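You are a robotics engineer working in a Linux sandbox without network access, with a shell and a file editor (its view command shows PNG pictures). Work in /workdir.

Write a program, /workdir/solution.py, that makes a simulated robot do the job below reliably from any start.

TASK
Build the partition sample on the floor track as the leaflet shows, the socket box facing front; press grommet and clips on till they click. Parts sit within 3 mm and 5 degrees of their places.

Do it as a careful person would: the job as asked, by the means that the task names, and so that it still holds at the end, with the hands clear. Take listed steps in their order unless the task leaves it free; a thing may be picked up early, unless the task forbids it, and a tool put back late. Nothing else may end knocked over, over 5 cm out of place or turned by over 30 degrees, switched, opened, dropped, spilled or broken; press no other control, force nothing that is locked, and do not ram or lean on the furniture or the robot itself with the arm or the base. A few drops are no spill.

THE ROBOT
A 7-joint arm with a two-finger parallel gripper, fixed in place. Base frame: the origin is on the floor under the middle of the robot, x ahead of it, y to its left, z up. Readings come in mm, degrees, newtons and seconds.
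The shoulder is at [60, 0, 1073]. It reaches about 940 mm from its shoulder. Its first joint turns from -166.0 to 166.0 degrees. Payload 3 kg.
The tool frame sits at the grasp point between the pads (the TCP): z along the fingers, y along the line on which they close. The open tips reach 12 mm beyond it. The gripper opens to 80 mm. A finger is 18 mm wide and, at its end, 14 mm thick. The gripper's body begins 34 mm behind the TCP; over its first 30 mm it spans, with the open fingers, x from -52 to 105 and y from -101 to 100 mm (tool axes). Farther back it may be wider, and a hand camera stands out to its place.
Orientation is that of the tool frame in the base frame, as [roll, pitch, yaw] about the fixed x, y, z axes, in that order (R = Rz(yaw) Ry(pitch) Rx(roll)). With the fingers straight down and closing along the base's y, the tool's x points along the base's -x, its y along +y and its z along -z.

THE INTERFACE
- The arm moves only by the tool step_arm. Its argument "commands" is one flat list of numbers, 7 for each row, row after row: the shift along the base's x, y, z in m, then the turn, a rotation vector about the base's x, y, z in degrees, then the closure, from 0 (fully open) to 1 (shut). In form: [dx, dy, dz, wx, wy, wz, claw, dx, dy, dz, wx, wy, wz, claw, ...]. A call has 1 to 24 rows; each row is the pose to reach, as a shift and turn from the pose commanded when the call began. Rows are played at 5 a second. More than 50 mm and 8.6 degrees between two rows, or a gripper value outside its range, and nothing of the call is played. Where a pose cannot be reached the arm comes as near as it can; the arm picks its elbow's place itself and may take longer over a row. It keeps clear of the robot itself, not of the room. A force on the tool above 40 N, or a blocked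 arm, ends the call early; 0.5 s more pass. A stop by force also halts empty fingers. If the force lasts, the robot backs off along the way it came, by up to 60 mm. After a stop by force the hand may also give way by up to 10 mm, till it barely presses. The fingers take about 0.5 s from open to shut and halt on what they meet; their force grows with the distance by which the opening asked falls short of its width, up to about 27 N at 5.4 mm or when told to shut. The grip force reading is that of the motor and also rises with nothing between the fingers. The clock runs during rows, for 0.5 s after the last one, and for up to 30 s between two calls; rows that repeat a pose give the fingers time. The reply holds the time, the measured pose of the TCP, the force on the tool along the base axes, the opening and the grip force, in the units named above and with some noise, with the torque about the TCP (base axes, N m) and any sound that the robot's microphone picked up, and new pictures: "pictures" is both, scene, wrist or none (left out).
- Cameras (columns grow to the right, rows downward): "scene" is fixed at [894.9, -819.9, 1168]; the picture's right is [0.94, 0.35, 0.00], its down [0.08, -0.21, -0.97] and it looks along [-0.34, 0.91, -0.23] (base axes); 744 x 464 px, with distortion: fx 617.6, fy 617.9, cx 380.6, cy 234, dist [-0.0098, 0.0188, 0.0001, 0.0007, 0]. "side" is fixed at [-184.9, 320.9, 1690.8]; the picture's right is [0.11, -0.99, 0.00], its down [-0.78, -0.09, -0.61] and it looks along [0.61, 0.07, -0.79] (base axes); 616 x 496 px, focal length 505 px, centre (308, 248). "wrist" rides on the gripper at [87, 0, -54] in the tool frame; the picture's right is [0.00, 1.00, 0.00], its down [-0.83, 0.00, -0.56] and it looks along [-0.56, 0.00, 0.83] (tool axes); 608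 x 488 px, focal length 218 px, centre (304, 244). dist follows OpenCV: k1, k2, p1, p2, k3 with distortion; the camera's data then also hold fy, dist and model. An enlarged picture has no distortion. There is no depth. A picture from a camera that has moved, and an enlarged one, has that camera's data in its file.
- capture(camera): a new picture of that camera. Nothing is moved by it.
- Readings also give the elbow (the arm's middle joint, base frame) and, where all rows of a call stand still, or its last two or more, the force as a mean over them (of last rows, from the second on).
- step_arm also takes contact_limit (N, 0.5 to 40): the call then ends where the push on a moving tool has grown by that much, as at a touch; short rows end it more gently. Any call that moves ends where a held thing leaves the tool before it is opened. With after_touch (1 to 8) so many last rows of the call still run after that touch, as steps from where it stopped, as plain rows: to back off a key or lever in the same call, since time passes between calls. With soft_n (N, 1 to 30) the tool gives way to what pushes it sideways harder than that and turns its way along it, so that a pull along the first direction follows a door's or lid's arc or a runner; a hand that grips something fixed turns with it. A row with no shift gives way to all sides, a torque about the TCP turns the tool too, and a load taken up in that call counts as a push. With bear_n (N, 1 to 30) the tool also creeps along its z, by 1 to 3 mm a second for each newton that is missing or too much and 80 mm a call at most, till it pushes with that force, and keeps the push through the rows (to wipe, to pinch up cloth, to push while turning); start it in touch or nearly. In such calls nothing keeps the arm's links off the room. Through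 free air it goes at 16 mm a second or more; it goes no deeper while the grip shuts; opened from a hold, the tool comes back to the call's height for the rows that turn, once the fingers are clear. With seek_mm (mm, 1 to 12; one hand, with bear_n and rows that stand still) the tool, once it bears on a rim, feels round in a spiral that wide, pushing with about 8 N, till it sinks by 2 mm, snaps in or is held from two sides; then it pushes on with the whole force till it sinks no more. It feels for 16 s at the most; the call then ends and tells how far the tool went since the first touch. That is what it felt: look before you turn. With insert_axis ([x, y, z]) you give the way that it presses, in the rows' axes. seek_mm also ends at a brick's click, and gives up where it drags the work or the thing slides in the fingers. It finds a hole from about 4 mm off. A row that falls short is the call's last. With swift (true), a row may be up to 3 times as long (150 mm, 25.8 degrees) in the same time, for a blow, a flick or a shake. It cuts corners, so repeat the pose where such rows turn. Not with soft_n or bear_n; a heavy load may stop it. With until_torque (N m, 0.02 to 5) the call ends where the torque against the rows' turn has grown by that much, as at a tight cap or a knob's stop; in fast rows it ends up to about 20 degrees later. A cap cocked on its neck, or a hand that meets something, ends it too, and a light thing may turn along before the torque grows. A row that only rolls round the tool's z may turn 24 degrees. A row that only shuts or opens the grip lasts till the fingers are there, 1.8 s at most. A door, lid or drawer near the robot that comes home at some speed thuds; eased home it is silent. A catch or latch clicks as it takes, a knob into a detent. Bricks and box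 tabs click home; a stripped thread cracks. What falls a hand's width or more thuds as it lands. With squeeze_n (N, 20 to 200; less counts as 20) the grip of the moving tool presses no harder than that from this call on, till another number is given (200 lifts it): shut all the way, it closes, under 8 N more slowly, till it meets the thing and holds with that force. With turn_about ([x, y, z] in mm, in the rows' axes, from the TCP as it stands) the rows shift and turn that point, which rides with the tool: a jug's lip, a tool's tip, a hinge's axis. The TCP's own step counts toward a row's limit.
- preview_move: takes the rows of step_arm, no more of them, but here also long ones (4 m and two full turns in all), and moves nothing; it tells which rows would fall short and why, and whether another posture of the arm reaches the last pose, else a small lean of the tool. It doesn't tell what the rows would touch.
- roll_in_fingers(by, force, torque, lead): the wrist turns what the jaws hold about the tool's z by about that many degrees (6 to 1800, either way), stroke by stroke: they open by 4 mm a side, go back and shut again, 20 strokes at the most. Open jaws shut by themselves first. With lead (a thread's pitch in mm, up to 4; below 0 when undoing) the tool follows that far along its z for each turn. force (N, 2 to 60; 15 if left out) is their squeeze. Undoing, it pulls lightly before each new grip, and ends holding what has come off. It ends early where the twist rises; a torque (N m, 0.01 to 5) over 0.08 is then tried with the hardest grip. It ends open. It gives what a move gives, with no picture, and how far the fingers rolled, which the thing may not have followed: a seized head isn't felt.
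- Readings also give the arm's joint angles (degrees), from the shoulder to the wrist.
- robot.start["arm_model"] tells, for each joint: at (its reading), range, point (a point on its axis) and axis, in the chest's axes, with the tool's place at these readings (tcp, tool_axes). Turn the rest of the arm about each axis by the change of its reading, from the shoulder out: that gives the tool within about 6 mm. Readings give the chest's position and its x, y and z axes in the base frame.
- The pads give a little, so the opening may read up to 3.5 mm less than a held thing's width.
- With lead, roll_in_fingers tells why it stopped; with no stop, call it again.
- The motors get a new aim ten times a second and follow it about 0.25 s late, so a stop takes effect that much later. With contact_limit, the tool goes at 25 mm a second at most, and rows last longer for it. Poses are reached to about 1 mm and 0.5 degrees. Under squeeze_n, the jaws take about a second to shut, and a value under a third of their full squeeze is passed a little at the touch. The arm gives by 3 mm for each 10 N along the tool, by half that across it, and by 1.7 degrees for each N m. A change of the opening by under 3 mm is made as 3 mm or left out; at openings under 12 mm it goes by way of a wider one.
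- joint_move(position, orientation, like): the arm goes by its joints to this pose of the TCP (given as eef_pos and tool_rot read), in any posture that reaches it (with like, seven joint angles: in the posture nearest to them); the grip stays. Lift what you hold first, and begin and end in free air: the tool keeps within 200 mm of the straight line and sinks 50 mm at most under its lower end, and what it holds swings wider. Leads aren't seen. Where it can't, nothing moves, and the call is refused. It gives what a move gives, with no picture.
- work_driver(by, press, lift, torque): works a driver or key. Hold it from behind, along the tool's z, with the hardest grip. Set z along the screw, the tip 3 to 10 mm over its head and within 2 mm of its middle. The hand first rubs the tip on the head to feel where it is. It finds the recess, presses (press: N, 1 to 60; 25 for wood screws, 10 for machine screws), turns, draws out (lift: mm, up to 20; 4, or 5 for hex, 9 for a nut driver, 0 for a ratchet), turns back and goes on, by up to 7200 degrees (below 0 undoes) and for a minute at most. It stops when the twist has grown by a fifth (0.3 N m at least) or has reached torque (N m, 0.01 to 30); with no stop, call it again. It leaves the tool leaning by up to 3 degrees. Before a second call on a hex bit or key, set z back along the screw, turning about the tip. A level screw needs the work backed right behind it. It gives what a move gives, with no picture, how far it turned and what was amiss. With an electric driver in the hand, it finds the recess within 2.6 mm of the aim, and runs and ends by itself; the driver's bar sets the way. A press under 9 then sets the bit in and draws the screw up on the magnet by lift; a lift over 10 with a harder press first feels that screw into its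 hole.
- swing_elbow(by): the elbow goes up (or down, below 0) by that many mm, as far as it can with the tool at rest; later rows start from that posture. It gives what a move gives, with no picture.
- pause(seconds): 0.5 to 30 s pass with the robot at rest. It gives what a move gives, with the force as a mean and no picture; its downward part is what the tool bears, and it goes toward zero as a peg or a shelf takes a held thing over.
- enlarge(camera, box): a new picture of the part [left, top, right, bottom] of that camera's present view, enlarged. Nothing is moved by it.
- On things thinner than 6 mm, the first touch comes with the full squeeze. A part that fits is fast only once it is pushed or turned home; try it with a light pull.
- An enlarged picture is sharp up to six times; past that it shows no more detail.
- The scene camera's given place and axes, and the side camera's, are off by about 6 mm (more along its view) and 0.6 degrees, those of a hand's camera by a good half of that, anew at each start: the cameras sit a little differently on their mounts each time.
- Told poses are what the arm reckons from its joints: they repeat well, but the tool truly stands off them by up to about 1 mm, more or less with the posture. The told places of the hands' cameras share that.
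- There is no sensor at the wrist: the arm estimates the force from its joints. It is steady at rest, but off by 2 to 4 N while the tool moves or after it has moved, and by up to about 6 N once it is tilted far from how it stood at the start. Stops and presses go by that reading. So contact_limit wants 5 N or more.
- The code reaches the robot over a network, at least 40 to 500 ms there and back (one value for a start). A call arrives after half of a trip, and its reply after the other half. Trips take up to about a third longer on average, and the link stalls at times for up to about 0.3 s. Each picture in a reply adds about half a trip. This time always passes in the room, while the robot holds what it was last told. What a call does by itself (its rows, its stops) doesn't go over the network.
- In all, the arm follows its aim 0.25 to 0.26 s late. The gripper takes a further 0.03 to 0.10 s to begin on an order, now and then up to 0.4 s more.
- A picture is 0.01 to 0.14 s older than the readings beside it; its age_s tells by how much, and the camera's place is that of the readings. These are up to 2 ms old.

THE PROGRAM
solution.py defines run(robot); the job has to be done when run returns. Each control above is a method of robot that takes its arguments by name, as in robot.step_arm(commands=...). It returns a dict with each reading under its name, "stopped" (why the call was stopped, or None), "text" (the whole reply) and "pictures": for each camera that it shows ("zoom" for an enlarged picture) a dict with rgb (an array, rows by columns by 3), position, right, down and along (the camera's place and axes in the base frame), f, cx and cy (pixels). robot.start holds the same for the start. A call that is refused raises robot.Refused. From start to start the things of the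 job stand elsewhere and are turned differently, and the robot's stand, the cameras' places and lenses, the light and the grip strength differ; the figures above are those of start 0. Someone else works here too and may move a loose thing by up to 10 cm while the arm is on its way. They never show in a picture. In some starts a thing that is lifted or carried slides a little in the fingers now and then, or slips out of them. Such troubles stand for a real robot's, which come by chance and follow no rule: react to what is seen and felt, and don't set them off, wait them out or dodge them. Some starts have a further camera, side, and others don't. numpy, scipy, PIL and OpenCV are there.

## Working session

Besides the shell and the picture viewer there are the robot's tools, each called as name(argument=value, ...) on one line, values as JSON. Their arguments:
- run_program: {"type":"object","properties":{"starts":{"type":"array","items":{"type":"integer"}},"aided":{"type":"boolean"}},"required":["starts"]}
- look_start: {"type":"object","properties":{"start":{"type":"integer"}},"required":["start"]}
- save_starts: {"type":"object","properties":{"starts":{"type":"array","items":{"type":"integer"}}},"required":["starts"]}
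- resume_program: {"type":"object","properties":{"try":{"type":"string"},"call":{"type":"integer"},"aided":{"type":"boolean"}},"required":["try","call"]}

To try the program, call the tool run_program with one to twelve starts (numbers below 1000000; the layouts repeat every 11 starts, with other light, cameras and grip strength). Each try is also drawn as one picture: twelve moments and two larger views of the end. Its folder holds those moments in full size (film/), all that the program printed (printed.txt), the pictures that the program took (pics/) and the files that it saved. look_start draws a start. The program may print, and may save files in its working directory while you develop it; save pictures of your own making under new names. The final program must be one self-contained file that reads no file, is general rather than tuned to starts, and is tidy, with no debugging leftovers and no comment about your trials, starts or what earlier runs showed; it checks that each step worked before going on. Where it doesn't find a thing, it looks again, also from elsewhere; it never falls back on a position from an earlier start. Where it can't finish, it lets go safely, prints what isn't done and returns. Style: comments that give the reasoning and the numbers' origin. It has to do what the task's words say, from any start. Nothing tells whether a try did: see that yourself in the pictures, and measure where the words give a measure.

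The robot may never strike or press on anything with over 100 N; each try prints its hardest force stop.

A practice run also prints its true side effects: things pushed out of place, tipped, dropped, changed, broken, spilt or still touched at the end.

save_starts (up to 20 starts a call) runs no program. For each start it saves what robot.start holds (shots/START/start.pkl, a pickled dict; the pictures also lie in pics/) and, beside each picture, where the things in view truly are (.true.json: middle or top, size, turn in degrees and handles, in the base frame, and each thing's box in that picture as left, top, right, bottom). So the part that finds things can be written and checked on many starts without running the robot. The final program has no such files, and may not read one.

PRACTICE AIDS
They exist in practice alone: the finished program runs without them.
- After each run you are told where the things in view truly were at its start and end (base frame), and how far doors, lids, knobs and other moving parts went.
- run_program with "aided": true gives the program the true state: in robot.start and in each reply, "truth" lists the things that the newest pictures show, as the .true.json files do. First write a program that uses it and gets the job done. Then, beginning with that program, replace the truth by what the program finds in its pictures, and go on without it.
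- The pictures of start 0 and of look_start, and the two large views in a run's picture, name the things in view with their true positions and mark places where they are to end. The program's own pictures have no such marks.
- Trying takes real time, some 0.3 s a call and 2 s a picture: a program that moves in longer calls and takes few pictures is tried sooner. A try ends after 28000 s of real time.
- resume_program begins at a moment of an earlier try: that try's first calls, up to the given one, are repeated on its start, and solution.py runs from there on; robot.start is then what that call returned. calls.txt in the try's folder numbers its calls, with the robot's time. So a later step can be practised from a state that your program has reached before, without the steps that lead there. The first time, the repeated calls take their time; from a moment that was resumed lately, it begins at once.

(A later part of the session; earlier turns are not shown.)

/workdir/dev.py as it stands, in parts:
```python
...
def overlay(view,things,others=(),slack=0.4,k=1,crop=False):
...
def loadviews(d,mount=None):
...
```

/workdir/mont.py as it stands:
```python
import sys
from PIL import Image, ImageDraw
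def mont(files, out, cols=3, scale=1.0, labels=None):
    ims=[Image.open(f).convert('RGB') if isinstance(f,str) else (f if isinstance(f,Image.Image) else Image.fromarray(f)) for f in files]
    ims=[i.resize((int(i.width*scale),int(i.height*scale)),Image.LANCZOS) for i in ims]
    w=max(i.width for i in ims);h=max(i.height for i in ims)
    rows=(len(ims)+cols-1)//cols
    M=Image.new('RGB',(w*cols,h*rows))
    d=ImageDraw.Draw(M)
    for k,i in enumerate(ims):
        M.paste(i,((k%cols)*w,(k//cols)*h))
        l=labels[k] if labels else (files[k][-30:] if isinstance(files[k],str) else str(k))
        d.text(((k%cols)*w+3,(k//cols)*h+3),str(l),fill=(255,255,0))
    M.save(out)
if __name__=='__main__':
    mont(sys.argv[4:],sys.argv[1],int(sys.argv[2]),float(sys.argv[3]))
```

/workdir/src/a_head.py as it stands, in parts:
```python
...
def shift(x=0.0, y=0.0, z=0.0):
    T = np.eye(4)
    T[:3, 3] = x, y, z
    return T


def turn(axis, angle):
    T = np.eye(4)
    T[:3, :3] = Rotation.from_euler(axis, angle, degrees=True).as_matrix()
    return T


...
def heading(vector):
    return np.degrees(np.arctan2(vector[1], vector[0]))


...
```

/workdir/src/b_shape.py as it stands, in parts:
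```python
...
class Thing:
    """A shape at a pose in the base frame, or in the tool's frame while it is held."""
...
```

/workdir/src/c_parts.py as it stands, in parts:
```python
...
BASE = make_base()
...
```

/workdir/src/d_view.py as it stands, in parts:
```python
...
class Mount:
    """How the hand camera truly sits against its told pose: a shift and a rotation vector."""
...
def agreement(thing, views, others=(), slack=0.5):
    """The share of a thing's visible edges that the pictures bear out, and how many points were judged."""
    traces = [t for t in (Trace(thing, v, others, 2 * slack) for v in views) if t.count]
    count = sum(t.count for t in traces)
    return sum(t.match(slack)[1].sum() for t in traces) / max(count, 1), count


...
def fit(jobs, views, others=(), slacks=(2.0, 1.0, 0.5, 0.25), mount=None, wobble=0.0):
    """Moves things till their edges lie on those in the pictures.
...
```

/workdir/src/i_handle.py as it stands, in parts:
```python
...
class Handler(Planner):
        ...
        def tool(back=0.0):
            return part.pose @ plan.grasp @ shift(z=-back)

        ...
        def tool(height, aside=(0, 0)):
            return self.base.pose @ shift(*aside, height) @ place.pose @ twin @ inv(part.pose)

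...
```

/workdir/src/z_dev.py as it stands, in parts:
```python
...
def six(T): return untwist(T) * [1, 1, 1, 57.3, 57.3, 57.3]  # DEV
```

```bash
cd /workdir; grep -v "mean force\|travel" runs/009_start5/printed.txt | sed 's/np.float64(\([0-9.]\{4\}\)[0-9]*)/\1/g' | cut -c1-190 | head -190
```

```text
   # reply {'out of reach, approached as far as the arm can': 'row 1'}
   # elbow [ 57.9 -12.5 -14.8 152.7  -7.5  19.7   5.2] -> [ 57.9 -12.5 -14.8 152.7  -7.6  19.7   5.2]
True
   # reply {'out of reach, approached as far as the arm can': 'row 1'}
   # elbow [ 45.3  24.6 -19.1 108.8  40.8  64.6  49.1] -> [ 45.3  24.6 -19.1 108.8  40.8  64.6  49.1]
True
True
   # reply {'out of reach, approached as far as the arm can': 'row 1'}
   # elbow [  42.3   17.6  -15.2  107.9   26.3   64.  -120.1] -> [  42.3   17.5  -15.3  107.9   26.3   64.  -120. ]
True
   # reply {'out of reach, approached as far as the arm can': 'row 1'}
   # elbow [ 75.9  14.7 -12.9  99.  -25.5  78.1 -63.4] -> [ 75.9  14.7 -12.9  99.  -25.4  78.1 -63.5]
True
   # reply {'out of reach, approached as far as the arm can': 'row 1'}
   # elbow [ 51.2  61.3 -16.1  42.9  12.  107.1  -4.4] -> [ 51.2  61.4 -16.   42.8  12.  107.1  -4.4]
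True
cal [ 0.38 -0.43 -2.59 -0.18  0.1   0.07] [481.12 409.96 754.91] [ 6.06  0.83 -2.02 -0.24  0.13 -0.03] (0.52, 3548) [0.14 0.13 0.29 0.2  0.23 0.27]
   # reply {'out of reach, approached as far as the arm can': 'row 1'}
   # elbow [ 91.4  31.3 -16.2  68.9   8.6  80.7  31. ] -> [ 91.3  31.3 -16.2  68.9   8.6  80.8  31. ]
   # reply {'out of reach, approached as far as the arm can': 'row 1'}
   # elbow [ 88.9  -6.5 -15.9 119.2  -1.7  67.3  28.7] -> [ 88.9  -6.4 -15.9 119.   -1.6  67.4  28.7]
   # reply {'out of reach, approached as far as the arm can': 'row 1'}
   # elbow [ 71.6  26.4 -27.4  75.8  11.6  90.2  -0.6] -> [ 71.6  26.4 -27.4  75.9  11.5  90.2  -0.5]
   # reply {'out of reach, approached as far as the arm can': 'row 1'}
   # elbow [ 67.4 -17.4 -31.6 127.9  -9.6  67.5  -4.3] -> [ 67.4 -17.2 -31.6 127.8  -9.5  67.6  -4.3]
   # reply {'out of reach, approached as far as the arm can': 'row 1'}
   # elbow [ 41.1  41.4 -32.1  53.9  15.3  98.2 -29.6] -> [ 33.2  39.2 -17.1  53.6   6.1  97.5 -25.7]
   # reply {'out of reach, approached as far as the arm can': 'row 1'}
   # elbow [ 19.8  15.1 -21.   93.4   6.1  72.4 -47.7] -> [ 19.8  15.2 -21.   93.3   6.1  72.5 -47.6]
stud [-0.93 -0.3  -4.97 -0.03  0.36 -0.13] (0.75, 580)
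stud [-0.74  1.03 -2.21  0.38 -0.35 -0.4 ] (0.73, 692)
stud [-1.76 -0.18 -1.1  -0.46  0.3   0.11] (0.61, 752)
wool [ 1.83 -0.86 -4.03  0.07 -0.72 -0.46] (0.70, 540)
box [ 0.36  0.52 -4.01  0.2   0.39  0.09] (0.69, 872)
head track [-0.78  0.82 -1.01  0.05  0.17  0.29] (0.84, 1185)
conduit [ 0.47 -0.46 -2.2  -0.16  0.07  0.  ] (0.84, 406)
green board [ 0.01 -1.48 -2.74 -0.23 -0.14 -0.13] (0.86, 873)
pink board [ 0.3  -1.38 -2.64 -0.3  -0.13 -0.09] (0.85, 659)
grommet [-0.81 -0.7  -1.54  0.1   0.36 -0.37] (0.75, 1017)
clip [1.53 0.39 0.31 0.03 0.02 0.26] (0.85, 567)
clip [ 1.95  0.86 -0.1  -0.08  0.2   0.24] (0.82, 578)
===== left stud
   # reply {'out of reach, approached as far as the arm can': 'row 1'}
   # elbow [ 77.5  31.   16.8  97.6 -10.7  52.8 -35.4] -> [ 77.4  30.9  16.8  97.7 -10.6  52.8 -35.4]
   # confirm stud [ 1.11  0.61  0.32 -0.06 -0.32  0.28] (0.83, 322) 13
   # confirm stud [ 0.26 -0.01  0.52  0.06  0.2   0.26] (0.83, 322) 14
   # grip stud 48 48.0 23.1 [ 1.1  0.3 -0.2] off [0.32 0.48 1.06 0.02 0.05 0.12]
   # hold stud [ 1.5 -3.   0. ] [ 0.07 -0.67 -2.26 -0.01  0.22 -0.03] (0.84, 322) 15 48.0
   # base [ 0.47 -0.51 -0.26 -0.03 -0.01 -0.03] (0.85, 346) [16]
   # hold stud [0. 0. 0.] [-0.09  0.54  0.14  0.09  0.02  0.07] (0.84, 322) 17 48.0
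   # base [ 0.47 -0.49 -0.32 -0.02 -0.03 -0.  ] (0.85, 529) [16, 17]
   # aim [0. 0.]
   # down left stud height -0.1 None [-1.4 -1.3  2.2] [-0.03 -0.12 -0.02] 48.0 0
   # base [ 0.4  -0.52 -0.36  0.01 -0.01  0.  ] (0.88, 241) [18]
   #    left stud [-0.43 -0.2  -0.29  0.03  0.04  0.26] (0.84, 302)
===== middle stud
   # confirm stud [-0.37 -0.82 -0.25 -0.32  0.27  0.45] (0.79, 257) 19
   # confirm stud [-0.2   0.04 -0.09 -0.02 -0.19 -0.04] (0.89, 241) 20
   # grip stud 48 48.1 23.5 [-1.2 -0.7 -0.2] off [-0.48 -0.72  0.14  0.04 -0.24  0.4 ]
   # hold stud [ 1.5 -1.5  0. ] [ 0.02 -0.52 -0.51 -0.14  0.61 -0.36] (0.83, 227) 21 48.1
   # base [-0.15 -0.72 -0.45 -0.02  0.   -0.03] (0.80, 365) [22]
   # hold stud [1.5 0.  3. ] [ 0.6   0.89  0.32  0.58  3.17 -0.12] (0.73, 225) 23 48.0
   # base [-0.07 -0.61 -0.61 -0.02  0.01  0.  ] (0.78, 562) [22, 23]
   # aim [0. 0.]
   # reply {'stopped': "stopped in row 11: the force on the tool changed by as much as was asked; the commanded pose now lies on the row's line, as far along as the tool got", 'stopped in ro
   # down middle stud height 17.6 stopped in row 11: the force on the tool changed by as much as was asked; the commanded pose now lies on the row's line, as far along as the tool got [-1.3 
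   # hold stud [-1.5  0.  -3. ] [-0.8  -0.14  0.15 -0.32 -3.58  0.81] (0.86, 227) 25 48.0
   # base [-0.1  -0.69 -0.5  -0.02  0.   -0.02] (0.80, 593) [22, 25]
   # aim [0. 0.]
   # down middle stud height 0.4 None [-1.4 -0.3  3.6] [-0.05 -0.26 -0.13] 48.0 0
   # base [-0.13 -0.56 -0.67  0.   -0.01 -0.01] (0.82, 367) [26]
   #    middle stud [-0.79  0.25 -0.66  0.06  0.41  0.72] (0.81, 222)
===== right stud
   # reply {'out of reach, approached as far as the arm can': 'row 1'}
   # elbow [  43.1   59.    39.9   58.3  -37.9   69.2 -148.3] -> [  52.7   53.9   20.7   59.6  -20.2   65.1 -154.3]
   # confirm stud [ 1.81 -0.16 -1.36  0.33 -0.34  1.01] (0.77, 323) 27
   # confirm stud [ 0.24  0.08 -0.28  0.15 -0.1  -0.51] (0.84, 323) 28
   # grip stud 48 48.0 22.8 [ 0.  -1.   1.2] off [-0.27 -0.34 -0.29 -0.13 -0.03  0.01]
   # hold stud [-1.5  1.5 -0. ] [-0.65  0.58  0.89  0.38 -0.21  0.02] (0.83, 319) 29 48.0
   # reply {'out of reach, approached as far as the arm can': 'row 1'}
   # elbow [ 44.1   2.4 -13.3 122.6   6.8  56.8  71.9] -> [ 44.1   2.4 -13.3 122.7   6.8  56.7  71.9]
   # base [-0.72 -0.69 -0.11 -0.01  0.01 -0.04] (0.78, 319) [30]
   # reply {'out of reach, approached as far as the arm can': 'row 1'}
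   # elbow [ 47.5  12.  -16.1 110.4   9.9  59.3  71.5] -> [ 47.6  12.1 -16.1 110.4   9.9  59.3  71.5]
   # hold stud [ 0. -0.  0.] [-0.46  0.04 -0.2  -0.12  0.21 -0.04] (0.86, 322) 31 48.0
   # base [-0.58 -0.64 -0.28  0.    0.01  0.01] (0.78, 490) [30, 31]
   # aim [0. 0.]
   # down right stud height 0.3 None [ 0.1 -0.6  2.3] [-0.02 -0.03 -0.14] 48.0 0
   # base [-0.03 -0.72 -0.28  0.    0.01 -0.03] (0.80, 227) [32]
   #    right stud [-0.07  0.23 -0.35 -0.1   0.05  0.1 ] (0.84, 279)
===== wool
   # confirm wool [-1.88 -0.07 -0.23 -0.18  0.26  0.25] (0.82, 135) 33
   # confirm wool [-0.22  0.39  0.5  -0.02  0.23  0.13] (0.86, 135) 34
   # grip wool 46 46.0 20.1 [ 1.  -1.6  0.4] off [-0.97 -0.37 -0.6   0.03  0.07  0.22]
   # hold wool [0. 0. 0.] [-0.39 -0.56 -0.18 -0.5   0.87 -0.34] (0.81, 135) 35 46.0
   # reply {'out of reach, approached as far as the arm can': 'row 1'}
   # elbow [ 31.2  -2.1  18.5 124.9   2.   56.4 -86. ] -> [ 31.2  -2.1  18.5 125.    2.1  56.4 -86. ]
   # base [ 0.34 -0.59 -0.4  -0.02 -0.01 -0.03] (0.82, 307) [36]
   #    left stud [-0.27 -0.31 -0.37  0.12  0.03  0.85] (0.78, 122)
   #    middle stud [ 0.38 -0.05 -0.19 -0.07 -0.15  0.78] (0.75, 309)
   # reply {'out of reach, approached as far as the arm can': 'row 1'}
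   # elbow [ 31.6  10.7  18.3 114.7  -2.9  54.6 -83.3] -> [ 31.6  10.7  18.3 114.7  -2.9  54.6 -83.3]
   # hold wool [ 0.  0. -0.] [ 0.64  0.54 -0.4  -0.17 -0.15 -0.08] (0.79, 135) 37 46.0
   # base [ 0.3  -0.69 -0.21 -0.03 -0.   -0.  ] (0.81, 535) [36, 37]
   #    left stud [-0.09 -0.28 -0.4   0.11  0.03  1.19] (0.79, 122)
   #    middle stud [ 0.5  -0.04 -0.17 -0.06 -0.19  0.77] (0.75, 441)
   # aim [ 0.03 -0.  ]
   # down wool height 0.5 None [-0.5 -0.7  1.8] [-0.06  0.02  0.  ] 46.0 0
   # base [ 0.45 -0.68 -0.47 -0.    0.    0.01] (0.82, 266) [38]
   #    wool [ 0.8   0.5  -0.39 -0.24  0.45 -0.35] (0.92, 51)
===== socket box
   # confirm box [ 0.07 -0.15 -0.43 -0.1  -0.75  0.45] (0.75, 246) 39
   # confirm box [ 0.47  0.07  0.44 -0.03 -0.08 -0.16] (0.66, 246) 40
   # grip box 47.0 46.4 19.4 [-0.8 -0.7 -0.6] off [-0.28 -0.35 -0.03 -0.13  0.24  0.48]
   # hold box [ 0.  -1.5  0. ] [ 0.21  0.05 -1.67  0.38 -0.03 -0.2 ] (0.77, 221) 41 46.4
   # base [-0.8  -0.5  -0.41 -0.    0.01 -0.03] (0.71, 235) [42]
   #    middle stud [ 0.31 -0.16 -0.64 -0.26  0.14 -0.42] (0.80, 196)
   #    right stud [-0.17  0.6  -0.51  0.05 -0.03  0.24] (0.77, 141)
   # hold box [-0.  0. -0.] [-0.98  0.21  0.41 -0.09  0.32  0.01] (0.70, 220) 43 46.4
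   # base [-0.23 -0.58 -0.44 -0.01  0.   -0.01] (0.74, 451) [42, 43]
   #    middle stud [-0.13  0.25 -0.25  0.02  0.08 -0.5 ] (0.77, 419)
   #    right stud [ 0.19  0.47 -0.76  0.06 -0.02  0.25] (0.77, 141)
   # aim [-0.04 -0.  ]
   # down socket box height 0.9 None [ 0.8 -2.5  3.9] [ 0.2   0.21 -0.13] 46.4 0
   # base [ 0.98 -0.57 -0.62 -0.    0.03 -0.02] (0.85, 167) [44]
   #    socket box [-0.62 -0.19 -0.69 -0.29 -0.56  0.13] (0.66, 183)
===== head track
   # confirm head track [-0.55 -0.46  0.12 -0.11  0.19  0.06] (0.96, 258) 45
   # confirm head track [-0.73  0.06  0.13 -0.01 -0.37  0.03] (0.85, 226) 46
   # grip head track 52.8 53.2 25.7 [-2.6 -0.8  1. ] off [-0.18 -0.3   0.63 -0.27  0.22 -0.12]
   # hold head track [0. 0. 0.] [ 0.   -0.42 -0.87  0.09 -0.28  0.04] (0.98, 92) 47 53.2
   # base [ 0.   -0.22 -0.05 -0.   -0.    0.01] (0.21, 4) [48]
   #    left stud [-0.32 -0.4  -0.48  0.15 -0.03  1.27] (0.63, 68)
   #    middle stud [-0.58 -0.2  -1.03  0.13  0.16  0.44] (0.66, 75)
   #    right stud [ 0.09  0.47 -0.66  0.06 -0.12  0.25] (0.87, 9)
   # hold head track [ 0.  -1.5 -0. ] [ 0.02  0.28 -1.15 -0.03 -0.74  0.48] (0.71, 86) 49 53.2
   # base [ 0.   -0.24 -0.06 -0.   -0.    0.01] (0.43, 2) [48, 49]
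   #    left stud [-0.36 -0.42 -0.53  0.11 -0.01  1.34] (0.69, 61)
   #    middle stud [-0.71 -0.34 -1.36 -0.03  0.33  0.59] (0.68, 72)
   #    right stud [ 0.07  0.47 -0.64  0.08 -0.16  0.27] (0.89, 8)
   # aim [-0.   -0.31]
   # reply {'stopped': "stopped in row 15: the force on the tool changed by as much as was asked; the commanded pose now lies on the row's line, as far along as the tool got", 'stopped in ro
   # down head track height 2.0 stopped in row 15: the force on the tool changed by as much as was asked; the commanded pose now lies on the row's line, as far along as the tool got [-2.2  0
   # hold head track [0.  1.5 0. ] [-0.01  0.33  1.36 -0.04  0.34 -0.48] (0.91, 90) 51 53.2
   # base [ 0.   -0.22 -0.05 -0.   -0.    0.01] (0.29, 3) [48, 51]
   #    left stud [-0.36 -0.45 -0.58  0.09 -0.01  1.34] (0.65, 66)
   #    middle stud [-0.81 -0.45 -1.58 -0.16  0.47  0.67] (0.70, 73)
   #    right stud [ 0.08  0.47 -0.66  0.09 -0.17  0.28] (0.89, 9)
   # aim [ 0.   -0.23]
   # down head track height 0.8 None [ 0.7 -0.4  1.9] [ 0.24  0.38 -0.13] 53.2 0
   # base [-0.01 -0.4  -0.36 -0.03  0.   -0.03] (0.89, 236) [52]
   #    head track [-0.69  0.34  0.79 -0.15  0.04 -0.02] (0.95, 230)
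===== grommet
   # confirm grommet [ 0.36 -0.11 -0.5  -0.26  0.06  0.01] (0.88, 261) 53
   # confirm grommet [ 0.23  0.07 -0.05  0.2  -0.25 -0.01] (0.88, 260) 54
   # grip grommet 35 34.3 19.3 [ 0.  -1.2 -0.4] off [-0.06  0.15 -0.49 -0.13 -0.06 -0.07]
   # hold grommet [ 3.  -1.5  1.5] [ 0.67 -0.51  0.23  0.16  0.31 -0.12] (0.81, 195) 55 34.3
   # reply {'out of reach, approached as far as the arm can': 'row 1'}
   # elbow [ 25.1   4.8  13.1 128.2  -1.5  47.4  -6.1] -> [ 25.1   4.8  13.2 128.2  -1.5  47.4  -6.1]
   # base [-0.15 -0.58 -0.   -0.01 -0.    0.  ] (0.80, 275) [56]
   #    head track [ 0.72 -0.11  0.3   0.35  0.11 -0.15] (0.77, 234)
   # reply {'out of reach, approached as far as the arm can': 'row 1'}
   # elbow [ 26.6  17.1  12.8 116.9  -5.2  46.9  -3. ] -> [ 26.6  17.   12.7 116.9  -5.1  46.8  -3. ]
   # hold grommet [0. 0. 0.] [-0.52 -0.16  0.51 -0.04  0.03 -0.01] (0.84, 196) 57 34.3
   # base [-0.15 -0.58 -0.01 -0.01 -0.    0.  ] (0.80, 276) [56, 57]
   #    head track [ 0.66 -0.21  0.42  0.74  0.06 -0.2 ] (0.78, 402)
   # aim [ 0.69 -0.74]
   # down grommet height 1.6 None [-1.2 -2.7  2.9] [ 0.31 -0.16 -0.12] 34.3 0
   # base [-0.25 -0.87  0.02 -0.    0.   -0.02] (0.71, 156) [58]
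   #    grommet [ 0.5   0.09  1.48  0.14 -0.12  0.46] (0.81, 260)
   # press 0.0 over home 3.96 [0.1 0.2 4.1] None 0
   # press 1.5 over home 3.86 [-0.7 -0.7  7.3] None 0
   # press 3.0 over home 3.76 [-0.3  1.   9. ] None 0
   # reply {'heard': 'snap'}
   # press 4.5 over home 2.96 [ 0.4 -0.3 10.3] None 0
   # press 6.0 over home 2.96 [-0.6 -1.3 13.7] None 0
   # press 7.5 over home 2.96 [-2.2 -2.7 18.2] None 0
   # press 9.0 over home 2.96 [-2.6 -2.9 19.5] None 0
   # press 10.5 over home 2.96 [-3.1 -3.5 21.7] None 0
   # press 12.0 over home 2.96 [-3.9 -4.2 25.4] None 0
   # press 13.5 over home 2.96 [-4.6 -4.7 27.4] None 0
   # press 15.0 over home 2.96 [-5.6 -5.4 31.1] None 0
   # base [ 0.06 -0.39 -0.49 -0.    0.01 -0.01] (0.73, 144) [59]
   #    grommet [ 0.48  0.5   0.65 -0.02 -0.04  0.46] (0.85, 260)
===== conduit
   # confirm conduit [ 0.39  1.   -0.56  0.46 -0.44  0.01] (0.89, 166) 60
   # confirm conduit [ 0.13  0.53 -0.04  0.36 -0.18  0.01] (0.89, 166) 61
   # grip conduit 20 19.8 33.4 [-0.4 -0.6  0.6] off [ 0.47 -0.43 -0.1   0.06  0.05 -0.18]
   # hold conduit [-1.5  0.   0. ] [ 0.02 -0.2  -0.43 -0.39 -0.92  0.02] (0.87, 175) 62 19.8
   # base [-0.18 -0.75 -0.09 -0.01  0.01 -0.03] (0.73, 226) [63]
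```

View /workdir/runs/009_start5/film.png

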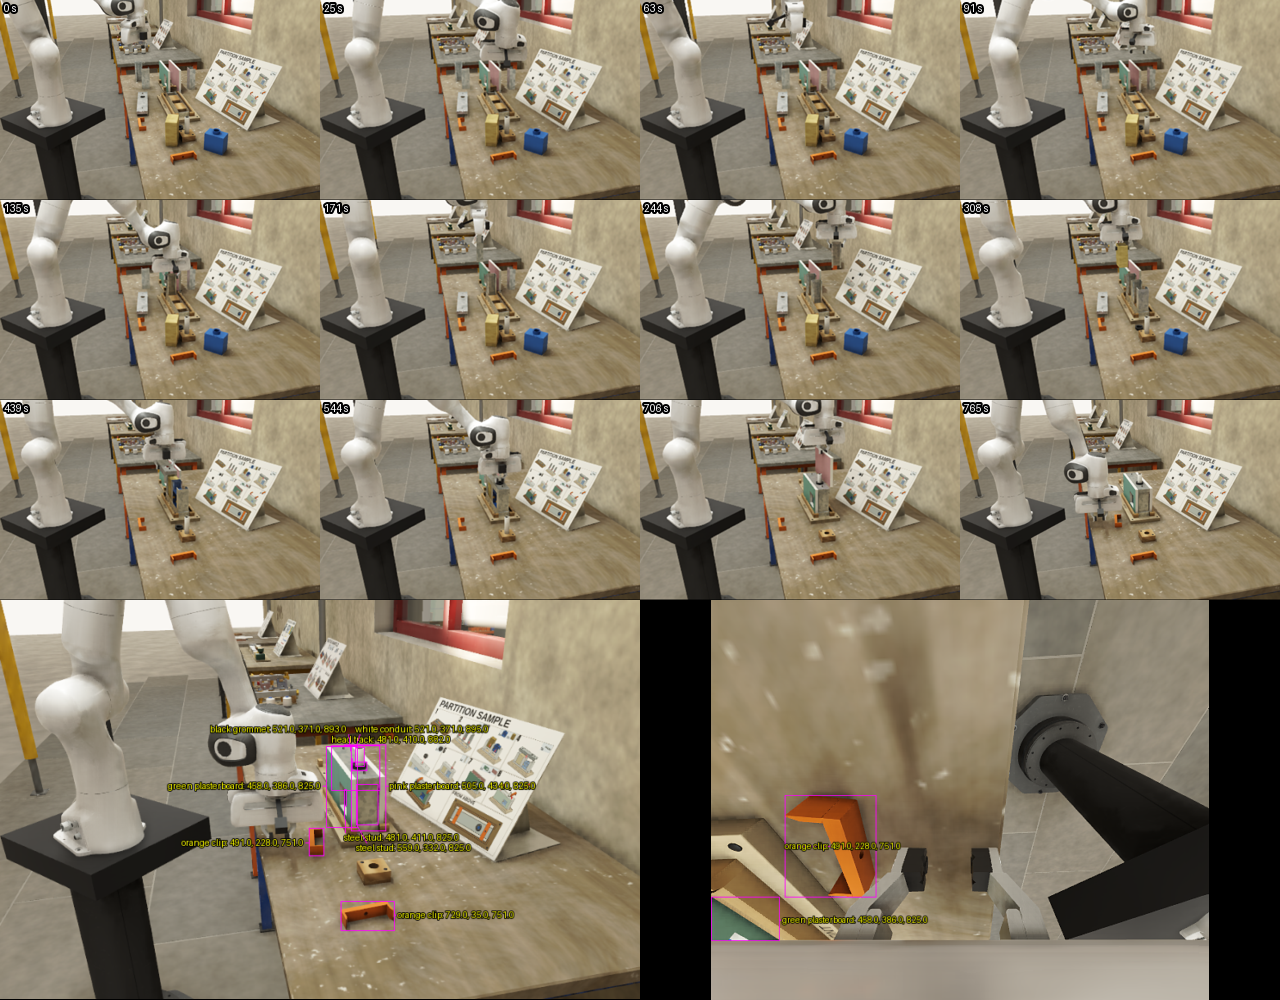

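```bash
cd /workdir; cat > log.sh <<'EOF'
#!/bin/bash
grep -v "mean force\|# travel\|# elbow\|out of reach, appr" runs/$1*/printed.txt | sed 's/np.float64(\([0-9.]\{3,4\}\)[0-9]*)/\1/g; s/: the force on the tool changed by as much.*as far along as the tool got//' | cut -c1-${2:-170}
EOF
chmod +x log.sh; ./log.sh 009 | sed -n '/===== conduit/,/===== pink/p'
cat > t2.py <<'EOF'
from dev import *
B,tr,_=pickle.load(open('runs/009_start5/truth.pkl','rb'))
for wob in (.3,.8):
 for sel in (range(6),range(12)):
    m=Mount()
    V=loadviews('009',m); W=[V[i] for i in sel]
    base=Thing(BASE,shift(*B[:2,3],758)@turn('z',-45))
    for _ in range(3):
      C=fit([(base,np.eye(4),(8,8,8,.1,.1,3))],W,slacks=(6,4,3,2,1,.5,.25),mount=m,wobble=wob)
      print(wob,len(W),six(base.pose),m.six*[1,1,1,57.3,57.3,57.3],np.array([agreement(base,[w])[0] for w in W]))
for v in V[:6]: print(np.degrees(np.arcsin(v.tool[2,0])).round(),heading(v.tool[:3,0]).round(),v.tool[:3,3])
mont([overlay(v,[base],k=1) for v in V[:6]],'v/a.png',3,1)
EOF
python3 t2.py
```

```text
===== conduit
   # confirm conduit [ 0.39  1.   -0.56  0.46 -0.44  0.01] (0.89, 166) 60
   # confirm conduit [ 0.13  0.53 -0.04  0.36 -0.18  0.01] (0.89, 166) 61
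   # grip conduit 20 19.8 33.4 [-0.4 -0.6  0.6] off [ 0.47 -0.43 -0.1   0.06  0.05 -0.18]
   # hold conduit [-1.5  0.   0. ] [ 0.02 -0.2  -0.43 -0.39 -0.92  0.02] (0.87, 175) 62 19.8
   # base [-0.18 -0.75 -0.09 -0.01  0.01 -0.03] (0.73, 226) [63]
   #    grommet [ 0.72  0.66  0.25 -0.03 -0.16  0.46] (0.77, 257)
   # hold conduit [-3.   1.5  1.5] [-2.78  0.4   1.24  0.1   1.46 -0.08] (0.78, 174) 64 19.7
   # base [-0.26 -0.74 -0.25 -0.01  0.01 -0.04] (0.74, 321) [63, 64]
   #    grommet [ 0.75  0.59  0.37 -0.07 -0.33  0.46] (0.77, 472)
   # aim [0.66 0.61]
   # down conduit height -1.8 None [ 0.1 -2.   0.6] [ 0.17 -0.08 -0.25] 19.7 0
   # base [-0.44 -0.76 -0.1   0.    0.   -0.03] (0.77, 125) [65]
   #    conduit [-0.59  0.02 -1.26 -0.24  0.55 -0.  ] (0.76, 126)
===== green board
   # confirm green board [ 0.15  1.22  0.69  0.35 -0.32  0.16] (0.96, 234) 66
   # confirm green board [ 0.55 -0.12  0.33  0.08  0.28  0.03] (0.97, 119) 67
   # grip green board 12.5 12.4 33.2 [ 2.7 -0.5  0.1] off [-0.06 -0.21  0.28 -0.1   0.32  0.07]
   # hold green board [ 0.  -1.5  0. ] [ 0.01 -0.31 -0.62 -0.09 -0.66 -0.08] (0.95, 185) 68 12.4
   # base [ 0.08 -0.38 -0.14 -0.    0.   -0.04] (0.80, 34) [69]
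   # hold green board [ 0. -0. -0.] [-0.01  0.12  0.35  0.    0.03 -0.03] (0.94, 187) 70 12.4
   # base [-0.11 -0.51  1.1   0.04 -0.01 -0.02] (0.73, 370) [69, 70]
   # aim [0. 0.]
   # down green board height 13.1 None [-1.2 -1.3 -3.7] [-0.01 -0.12 -0.16] 12.4 0
   # base [ 0.15 -0.63  0.13  0.    0.    0.01] (0.89, 226) [71]
   #    green board [-0.26 -0.43  0.18 -0.06 -0.64  0.01] (0.97, 265)
===== pink board
0.3 6 [480.72 409.53 756.63  -0.08   0.12 -44.91] [ 5.99  2.46 -3.41 -0.19  0.15 -0.06] [0.84 0.78 0.86 0.65 0.74 0.77]
0.3 6 [480.72 409.52 756.62  -0.09   0.13 -44.91] [ 6.    2.47 -3.4  -0.18  0.15 -0.06] [0.84 0.78 0.86 0.65 0.74 0.77]
0.3 6 [480.72 409.52 756.62  -0.1    0.13 -44.91] [ 6.    2.47 -3.4  -0.18  0.15 -0.06] [0.84 0.78 0.86 0.65 0.74 0.77]
0.3 12 [480.89 409.86 755.01  -0.17   0.16 -45.  ] [ 6.28  0.75 -2.   -0.29  0.08  0.01] [0.84 0.5  0.77 0.44 0.72 0.23 0.71 0.78 0.71 0.76 0.7  0.7 ]
0.3 12 [480.68 409.6  756.67  -0.18   0.15 -45.  ] [ 6.23  2.26 -3.37 -0.21  0.08  0.01] [0.8  0.78 0.87 0.67 0.69 0.78 0.67 0.84 0.81 0.81 0.78 0.67]
0.3 12 [480.68 409.6  756.68  -0.18   0.15 -45.  ] [ 6.23  2.26 -3.37 -0.21  0.08  0.01] [0.8  0.78 0.87 0.67 0.69 0.78 0.67 0.84 0.81 0.81 0.78 0.67]
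0.8 6 [481.62 409.87 756.44  -0.08   0.1  -44.94] [ 5.2   2.69 -3.02 -0.18  0.13 -0.05] [0.73 0.35 0.34 0.56 0.63 0.61]
0.8 6 [480.74 409.52 756.51  -0.09   0.12 -44.91] [ 5.96  2.42 -3.3  -0.18  0.15 -0.06] [0.86 0.75 0.86 0.67 0.72 0.79]
0.8 6 [480.74 409.52 756.51  -0.09   0.13 -44.91] [ 5.96  2.42 -3.29 -0.18  0.15 -0.06] [0.86 0.75 0.86 0.67 0.72 0.79]
0.8 12 [481.05 409.93 755.83  -0.17   0.15 -44.92] [ 6.    1.45 -2.83 -0.21  0.13 -0.05] [0.55 0.4  0.69 0.45 0.76 0.25 0.7  0.71 0.6  0.57 0.48 0.57]
0.8 12 [480.71 409.59 756.57  -0.17   0.15 -44.96] [ 6.03  2.23 -3.32 -0.2   0.12 -0.02] [0.82 0.74 0.87 0.68 0.7  0.79 0.64 0.85 0.81 0.79 0.76 0.67]
0.8 12 [480.71 409.59 756.57  -0.17   0.15 -44.96] [ 6.03  2.24 -3.32 -0.2   0.12 -0.02] [0.82 0.74 0.87 0.68 0.7  0.79 0.64 0.85 0.81 0.79 0.76 0.67]
-20.0 -136.0 [399.8 330.5 989.4]
30.0 134.0 [545.3 344.  925.1]
-20.0 164.0 [ 316.1  455.9 1058.3]
-20.0 -46.0 [561.3 330.  989.1]
30.0 -46.0 [ 397.5  497.1 1082.9]
30.0 -136.0 [548.  475.1 924.5]
```

View /workdir/v/a.png

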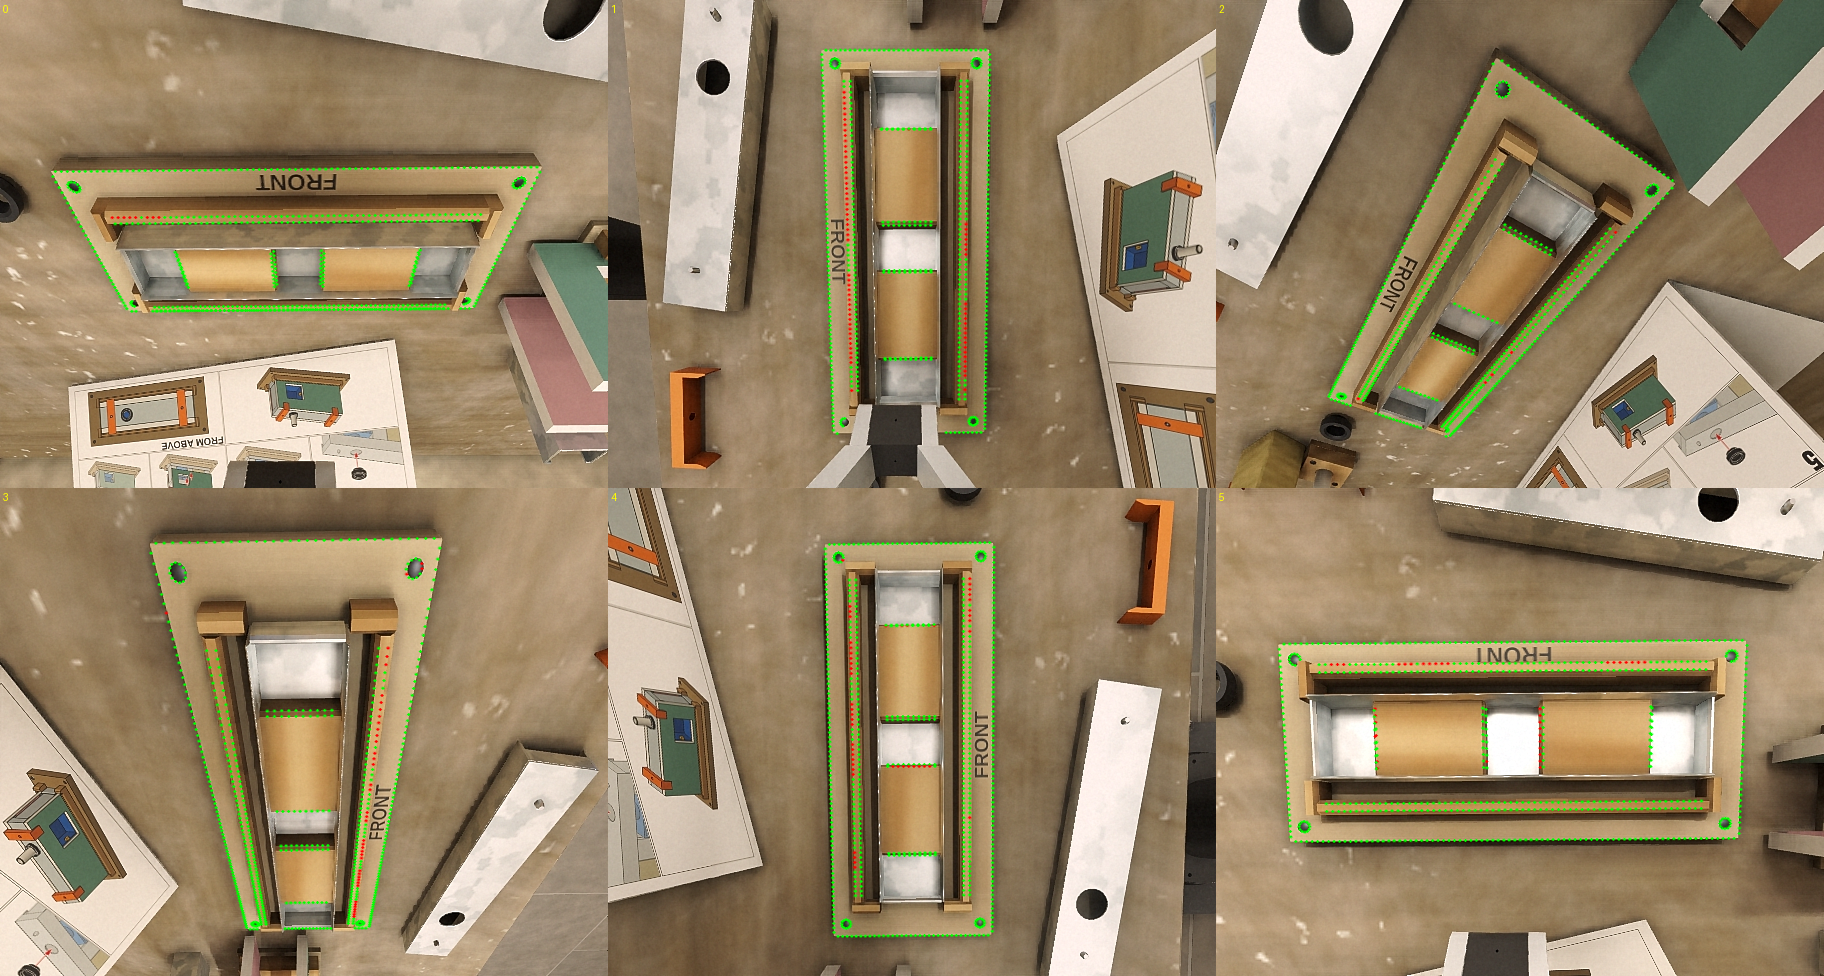

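```bash
cd /workdir && ls && wc -l src/*.py *.py && cat build.sh && cat src/a_head.py src/b_shape.py
```

```text
base0.py
build.sh
cal0.pkl
cal1.pkl
dev.py
hand_view.py
log.sh
m5.py
meas0.py
meas1.py
meas2.py
meas3.py
meas4.py
mont.py
pics
runs
shots
solution.py
src
start0
t1.py
t2.py
t3.py
t4.py
t_ik.py
v
x_job.py
x_survey.py
    71 src/a_head.py
   168 src/b_shape.py
   170 src/c_parts.py
   200 src/d_view.py
   188 src/f_arm.py
   136 src/g_moves.py
   183 src/h_grasp.py
   209 src/i_handle.py
    20 src/z_dev.py
    51 base0.py
    81 dev.py
    22 hand_view.py
    20 m5.py
    18 meas0.py
    12 meas1.py
    12 meas2.py
    20 meas3.py
    20 meas4.py
    16 mont.py
  1384 solution.py
     4 t1.py
    12 t2.py
    44 t3.py
    14 t4.py
     9 t_ik.py
    39 x_job.py
    22 x_survey.py
  3145 total
#!/bin/bash
# build.sh [extra file]: concatenates the sources into solution.py
cd /workdir; cat src/*.py $1 > solution.py; python3 -c "import ast;ast.parse(open('solution.py').read())"
"""Builds the partition sample as its leaflet shows."""
import collections
import functools
import itertools

import cv2
import numpy as np
from scipy import ndimage
from scipy.spatial import ConvexHull
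from scipy.spatial.transform import Rotation

# ---------------------------------------------------------------------------
# Poses: 4 x 4 matrices, millimetres and degrees.
# ---------------------------------------------------------------------------


def shift(x=0.0, y=0.0, z=0.0):
    T = np.eye(4)
    T[:3, 3] = x, y, z
    return T


def turn(axis, angle):
    T = np.eye(4)
    T[:3, :3] = Rotation.from_euler(axis, angle, degrees=True).as_matrix()
    return T


def twist(six):
    """The pose of a shift and a rotation vector (radians)."""
    T = shift(*six[:3])
    T[:3, :3] = Rotation.from_rotvec(six[3:6]).as_matrix()
    return T


def untwist(T):
    return np.r_[T[:3, 3], Rotation.from_matrix(T[:3, :3]).as_rotvec()]


def inv(T):
    out = np.eye(4)
    out[:3, :3] = T[:3, :3].T
    out[:3, 3] = -T[:3, :3].T @ T[:3, 3]
    return out


def apply(T, points):
    return np.asarray(points, float) @ T[:3, :3].T + T[:3, 3]


def apart(A, B):
    """Distance and angle between two poses."""
    six = untwist(inv(A) @ B)
    return np.linalg.norm(six[:3]), np.degrees(np.linalg.norm(six[3:]))


def between(A, B, share):
    """The pose that share of the straight way from A to B."""
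    T = A @ twist(np.r_[0, 0, 0, untwist(inv(A) @ B)[3:] * share])
    T[:3, 3] = A[:3, 3] + (B[:3, 3] - A[:3, 3]) * share
    return T


def heading(vector):
    return np.degrees(np.arctan2(vector[1], vector[0]))


def unit(v):
    return v / (np.linalg.norm(v, axis=-1, keepdims=True) + 1e-12)


# ---------------------------------------------------------------------------
# Shapes: convex solids (for hiding and for collisions) and the edges that a
# camera can see on them.
# ---------------------------------------------------------------------------


def block(xs, ys, zs):
    return np.array(list(itertools.product(xs, ys, zs)), float)


def drum(radius, zs, x=0.0, y=0.0):
    a = np.radians(np.arange(0, 360, 22.5))
    return np.array([(x + radius * c, y + radius * s, z)
                     for z in zs for c, s in zip(np.cos(a), np.sin(a))])


def both(value):
    return -value, value


def path(points, closed=False):
    """The straight edges that join these points in turn."""
    points = list(points)
    return list(zip(points, points[1:] + points[:1] if closed else points[1:]))


def frame(xs, ys, z):
    """The four edges of a level rectangle."""
    return path([(xs[0], ys[0], z), (xs[1], ys[0], z), (xs[1], ys[1], z), (xs[0], ys[1], z)], True)


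def posts(corners, zs):
    return [((x, y, zs[0]), (x, y, zs[1])) for x, y in corners]


def cage(xs, ys, zs):
    """The twelve edges of a block."""
    return frame(xs, ys, zs[0]) + frame(xs, ys, zs[1]) + posts(itertools.product(xs, ys), zs)


class Shape:
    """solids: corner lists; lines: pairs of ends; rings: (x, y, z, radius), level;
    tubes: (x, y, radius, low, high), upright, of which only the outline shows."""

    def __init__(self, solids, lines=(), rings=(), tubes=(), spacing=3.0, trim=1.5):
        self.solids, self.tubes, self.spacing = solids, tubes, spacing
        self.faces = [np.unique(ConvexHull(s).equations.round(6), axis=0) for s in solids]
        self.corners = np.vstack(solids)
        self.low, self.high = self.corners.min(0), self.corners.max(0)
        self.middle = (self.low + self.high) / 2
        self.radius = np.linalg.norm(self.corners - self.middle, axis=1).max()
        marks = [np.zeros((0, 7))]
        for a, b in np.array(lines, float):
            length = np.linalg.norm(b - a)
            n = max(1, int((length - 2 * trim) / spacing))
            at = trim + (np.arange(n) + 0.5) / n * (length - 2 * trim)
            marks.append(np.c_[a + np.outer(at, unit(b - a)), np.tile(unit(b - a), (n, 1)), np.full(n, len(marks))])
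        for x, y, z, r in rings:
            a = np.linspace(0, 2 * np.pi, max(12, int(4 * np.pi * r / spacing)), endpoint=False)
            marks.append(np.c_[x + r * np.cos(a), y + r * np.sin(a), z + 0 * a,
                               -np.sin(a), np.cos(a), 0 * a, np.full(len(a), len(marks))])
        self.marks = np.vstack(marks)

    def skeleton(self):
        """Points along the solids' edges: two convex bodies can only meet at one of these."""
        points = []
        for solid in self.solids:
            hull = ConvexHull(solid)
            for face, corners in enumerate(hull.simplices):
                for k, other in enumerate(hull.neighbors[face]):
                    if other > face and hull.equations[face, :3] @ hull.equations[other, :3] < 0.999:
                        a, b = solid[np.delete(corners, k)]
                        length = np.linalg.norm(b - a)
                        points.append(np.linspace(a, b, 2 + int(length / max(4, length / 24))))
        return np.unique(np.vstack(points).round(2), axis=0)

    def edges(self, eye):
        """Points on the edges and their directions, for an eye at this place in the shape's frame."""
        marks = [self.marks]
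        for x, y, r, low, high in self.tubes:
            far = np.hypot(eye[0] - x, eye[1] - y)
            z = np.arange(low + 1, high - 0.9, self.spacing / 2)
            for a in both(np.arccos(r / far)) if far > 1.5 * r else ():
                a += np.arctan2(eye[1] - y, eye[0] - x)
                marks.append(np.c_[np.tile([x + r * np.cos(a), y + r * np.sin(a)], (len(z), 1)), z,
                                   np.tile([0, 0, 1, 0], (len(z), 1))])
        marks = np.vstack(marks)
        return marks[:, :3], marks[:, 3:6], marks[:, 6]

    def cut(self, eye, points, grow):
        """Where each ray from the eye (0) through a point (1) first meets the shape; inf if never."""
        rays = points - eye
        first = np.full(len(points), np.inf)
        for faces in self.faces:
            start = faces[:, :3] @ eye + faces[:, 3] - grow
            slope = rays @ faces[:, :3].T
            at = -start / np.where(np.abs(slope) < 1e-9, 1e-9, slope)
            enter = np.where(slope < -1e-9, at, 0).max(1)
            leave = np.where(slope >= -1e-9, at, np.inf).min(1)
            first = np.where(enter < leave, np.minimum(first, enter), first)
        return first

    def gap(self, points):
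        """How far each point lies outside the shape (a little low near corners)."""
        return np.min([(points @ f[:, :3].T + f[:, 3]).max(1) for f in self.faces], axis=0)


class Thing:
    """A shape at a pose in the base frame, or in the tool's frame while it is held."""

    def __init__(self, shape, pose, held=False):
        self.shape, self.pose, self.held = shape, pose, held

    def pose_in(self, view):
        return view.tool @ self.pose if self.held else self.pose

    @property
    def middle(self):
        return apply(self.pose, self.shape.middle)


def clearance(things, others, enough=30.0):
    """The smallest gap between two sets of things, negative where they overlap; enough at the most."""
    least = enough
    for a, b in itertools.product(things, others):
        if least < 0:
            break
        if np.linalg.norm(a.middle - b.middle) > a.shape.radius + b.shape.radius + least:
            continue
        for one, two in ((a, b), (b, a)):
            points = apply(inv(two.pose) @ one.pose, one.shape.skeleton)
            points = points[((points > two.shape.low - least) & (points < two.shape.high + least)).all(1)]
            if len(points):
                least = min(least, two.shape.gap(points).min())
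    return least


def lowest(things):
    return min(apply(t.pose, t.shape.corners)[:, 2].min() for t in things)


# The hand in the tool's frame: the data sheet's figures, rounded outward.
PALM = Shape([
    np.vstack([block(both(21), both(102), [-34]), block(both(32), both(102), [-108])]),
    block((-53, -25), both(18), (-84, -42)),
    block((-46, 46), (-90, 46), (-260, -108)),
    block((-20, 45), (40, 105), (-125, -75))])
CAMERA = Shape([block((74, 113), both(22), (-88, -48)),
                np.vstack([block([28], both(8), (-103, -87)), block([80], both(8), (-84, -68))])])


@functools.lru_cache(maxsize=None)
def fingers(width):
    solids = []
    for side in both(1):
        def ys(inner, outer):
            return side * (width / 2 + inner), side * (width / 2 + outer)
        solids += [block(both(9), ys(0, 14), (-6, 12)),
                   np.vstack([block(both(9), ys(5, 14), [-6]), block(both(10.5), ys(11, 25), [-23])]),
                   block(both(10.5), ys(10, 25), (-34, -23))]
    return Shape(solids)


def hand_at(tool, width):
    return [Thing(shape, tool) for shape in (fingers(round(width)), PALM, CAMERA)]
```

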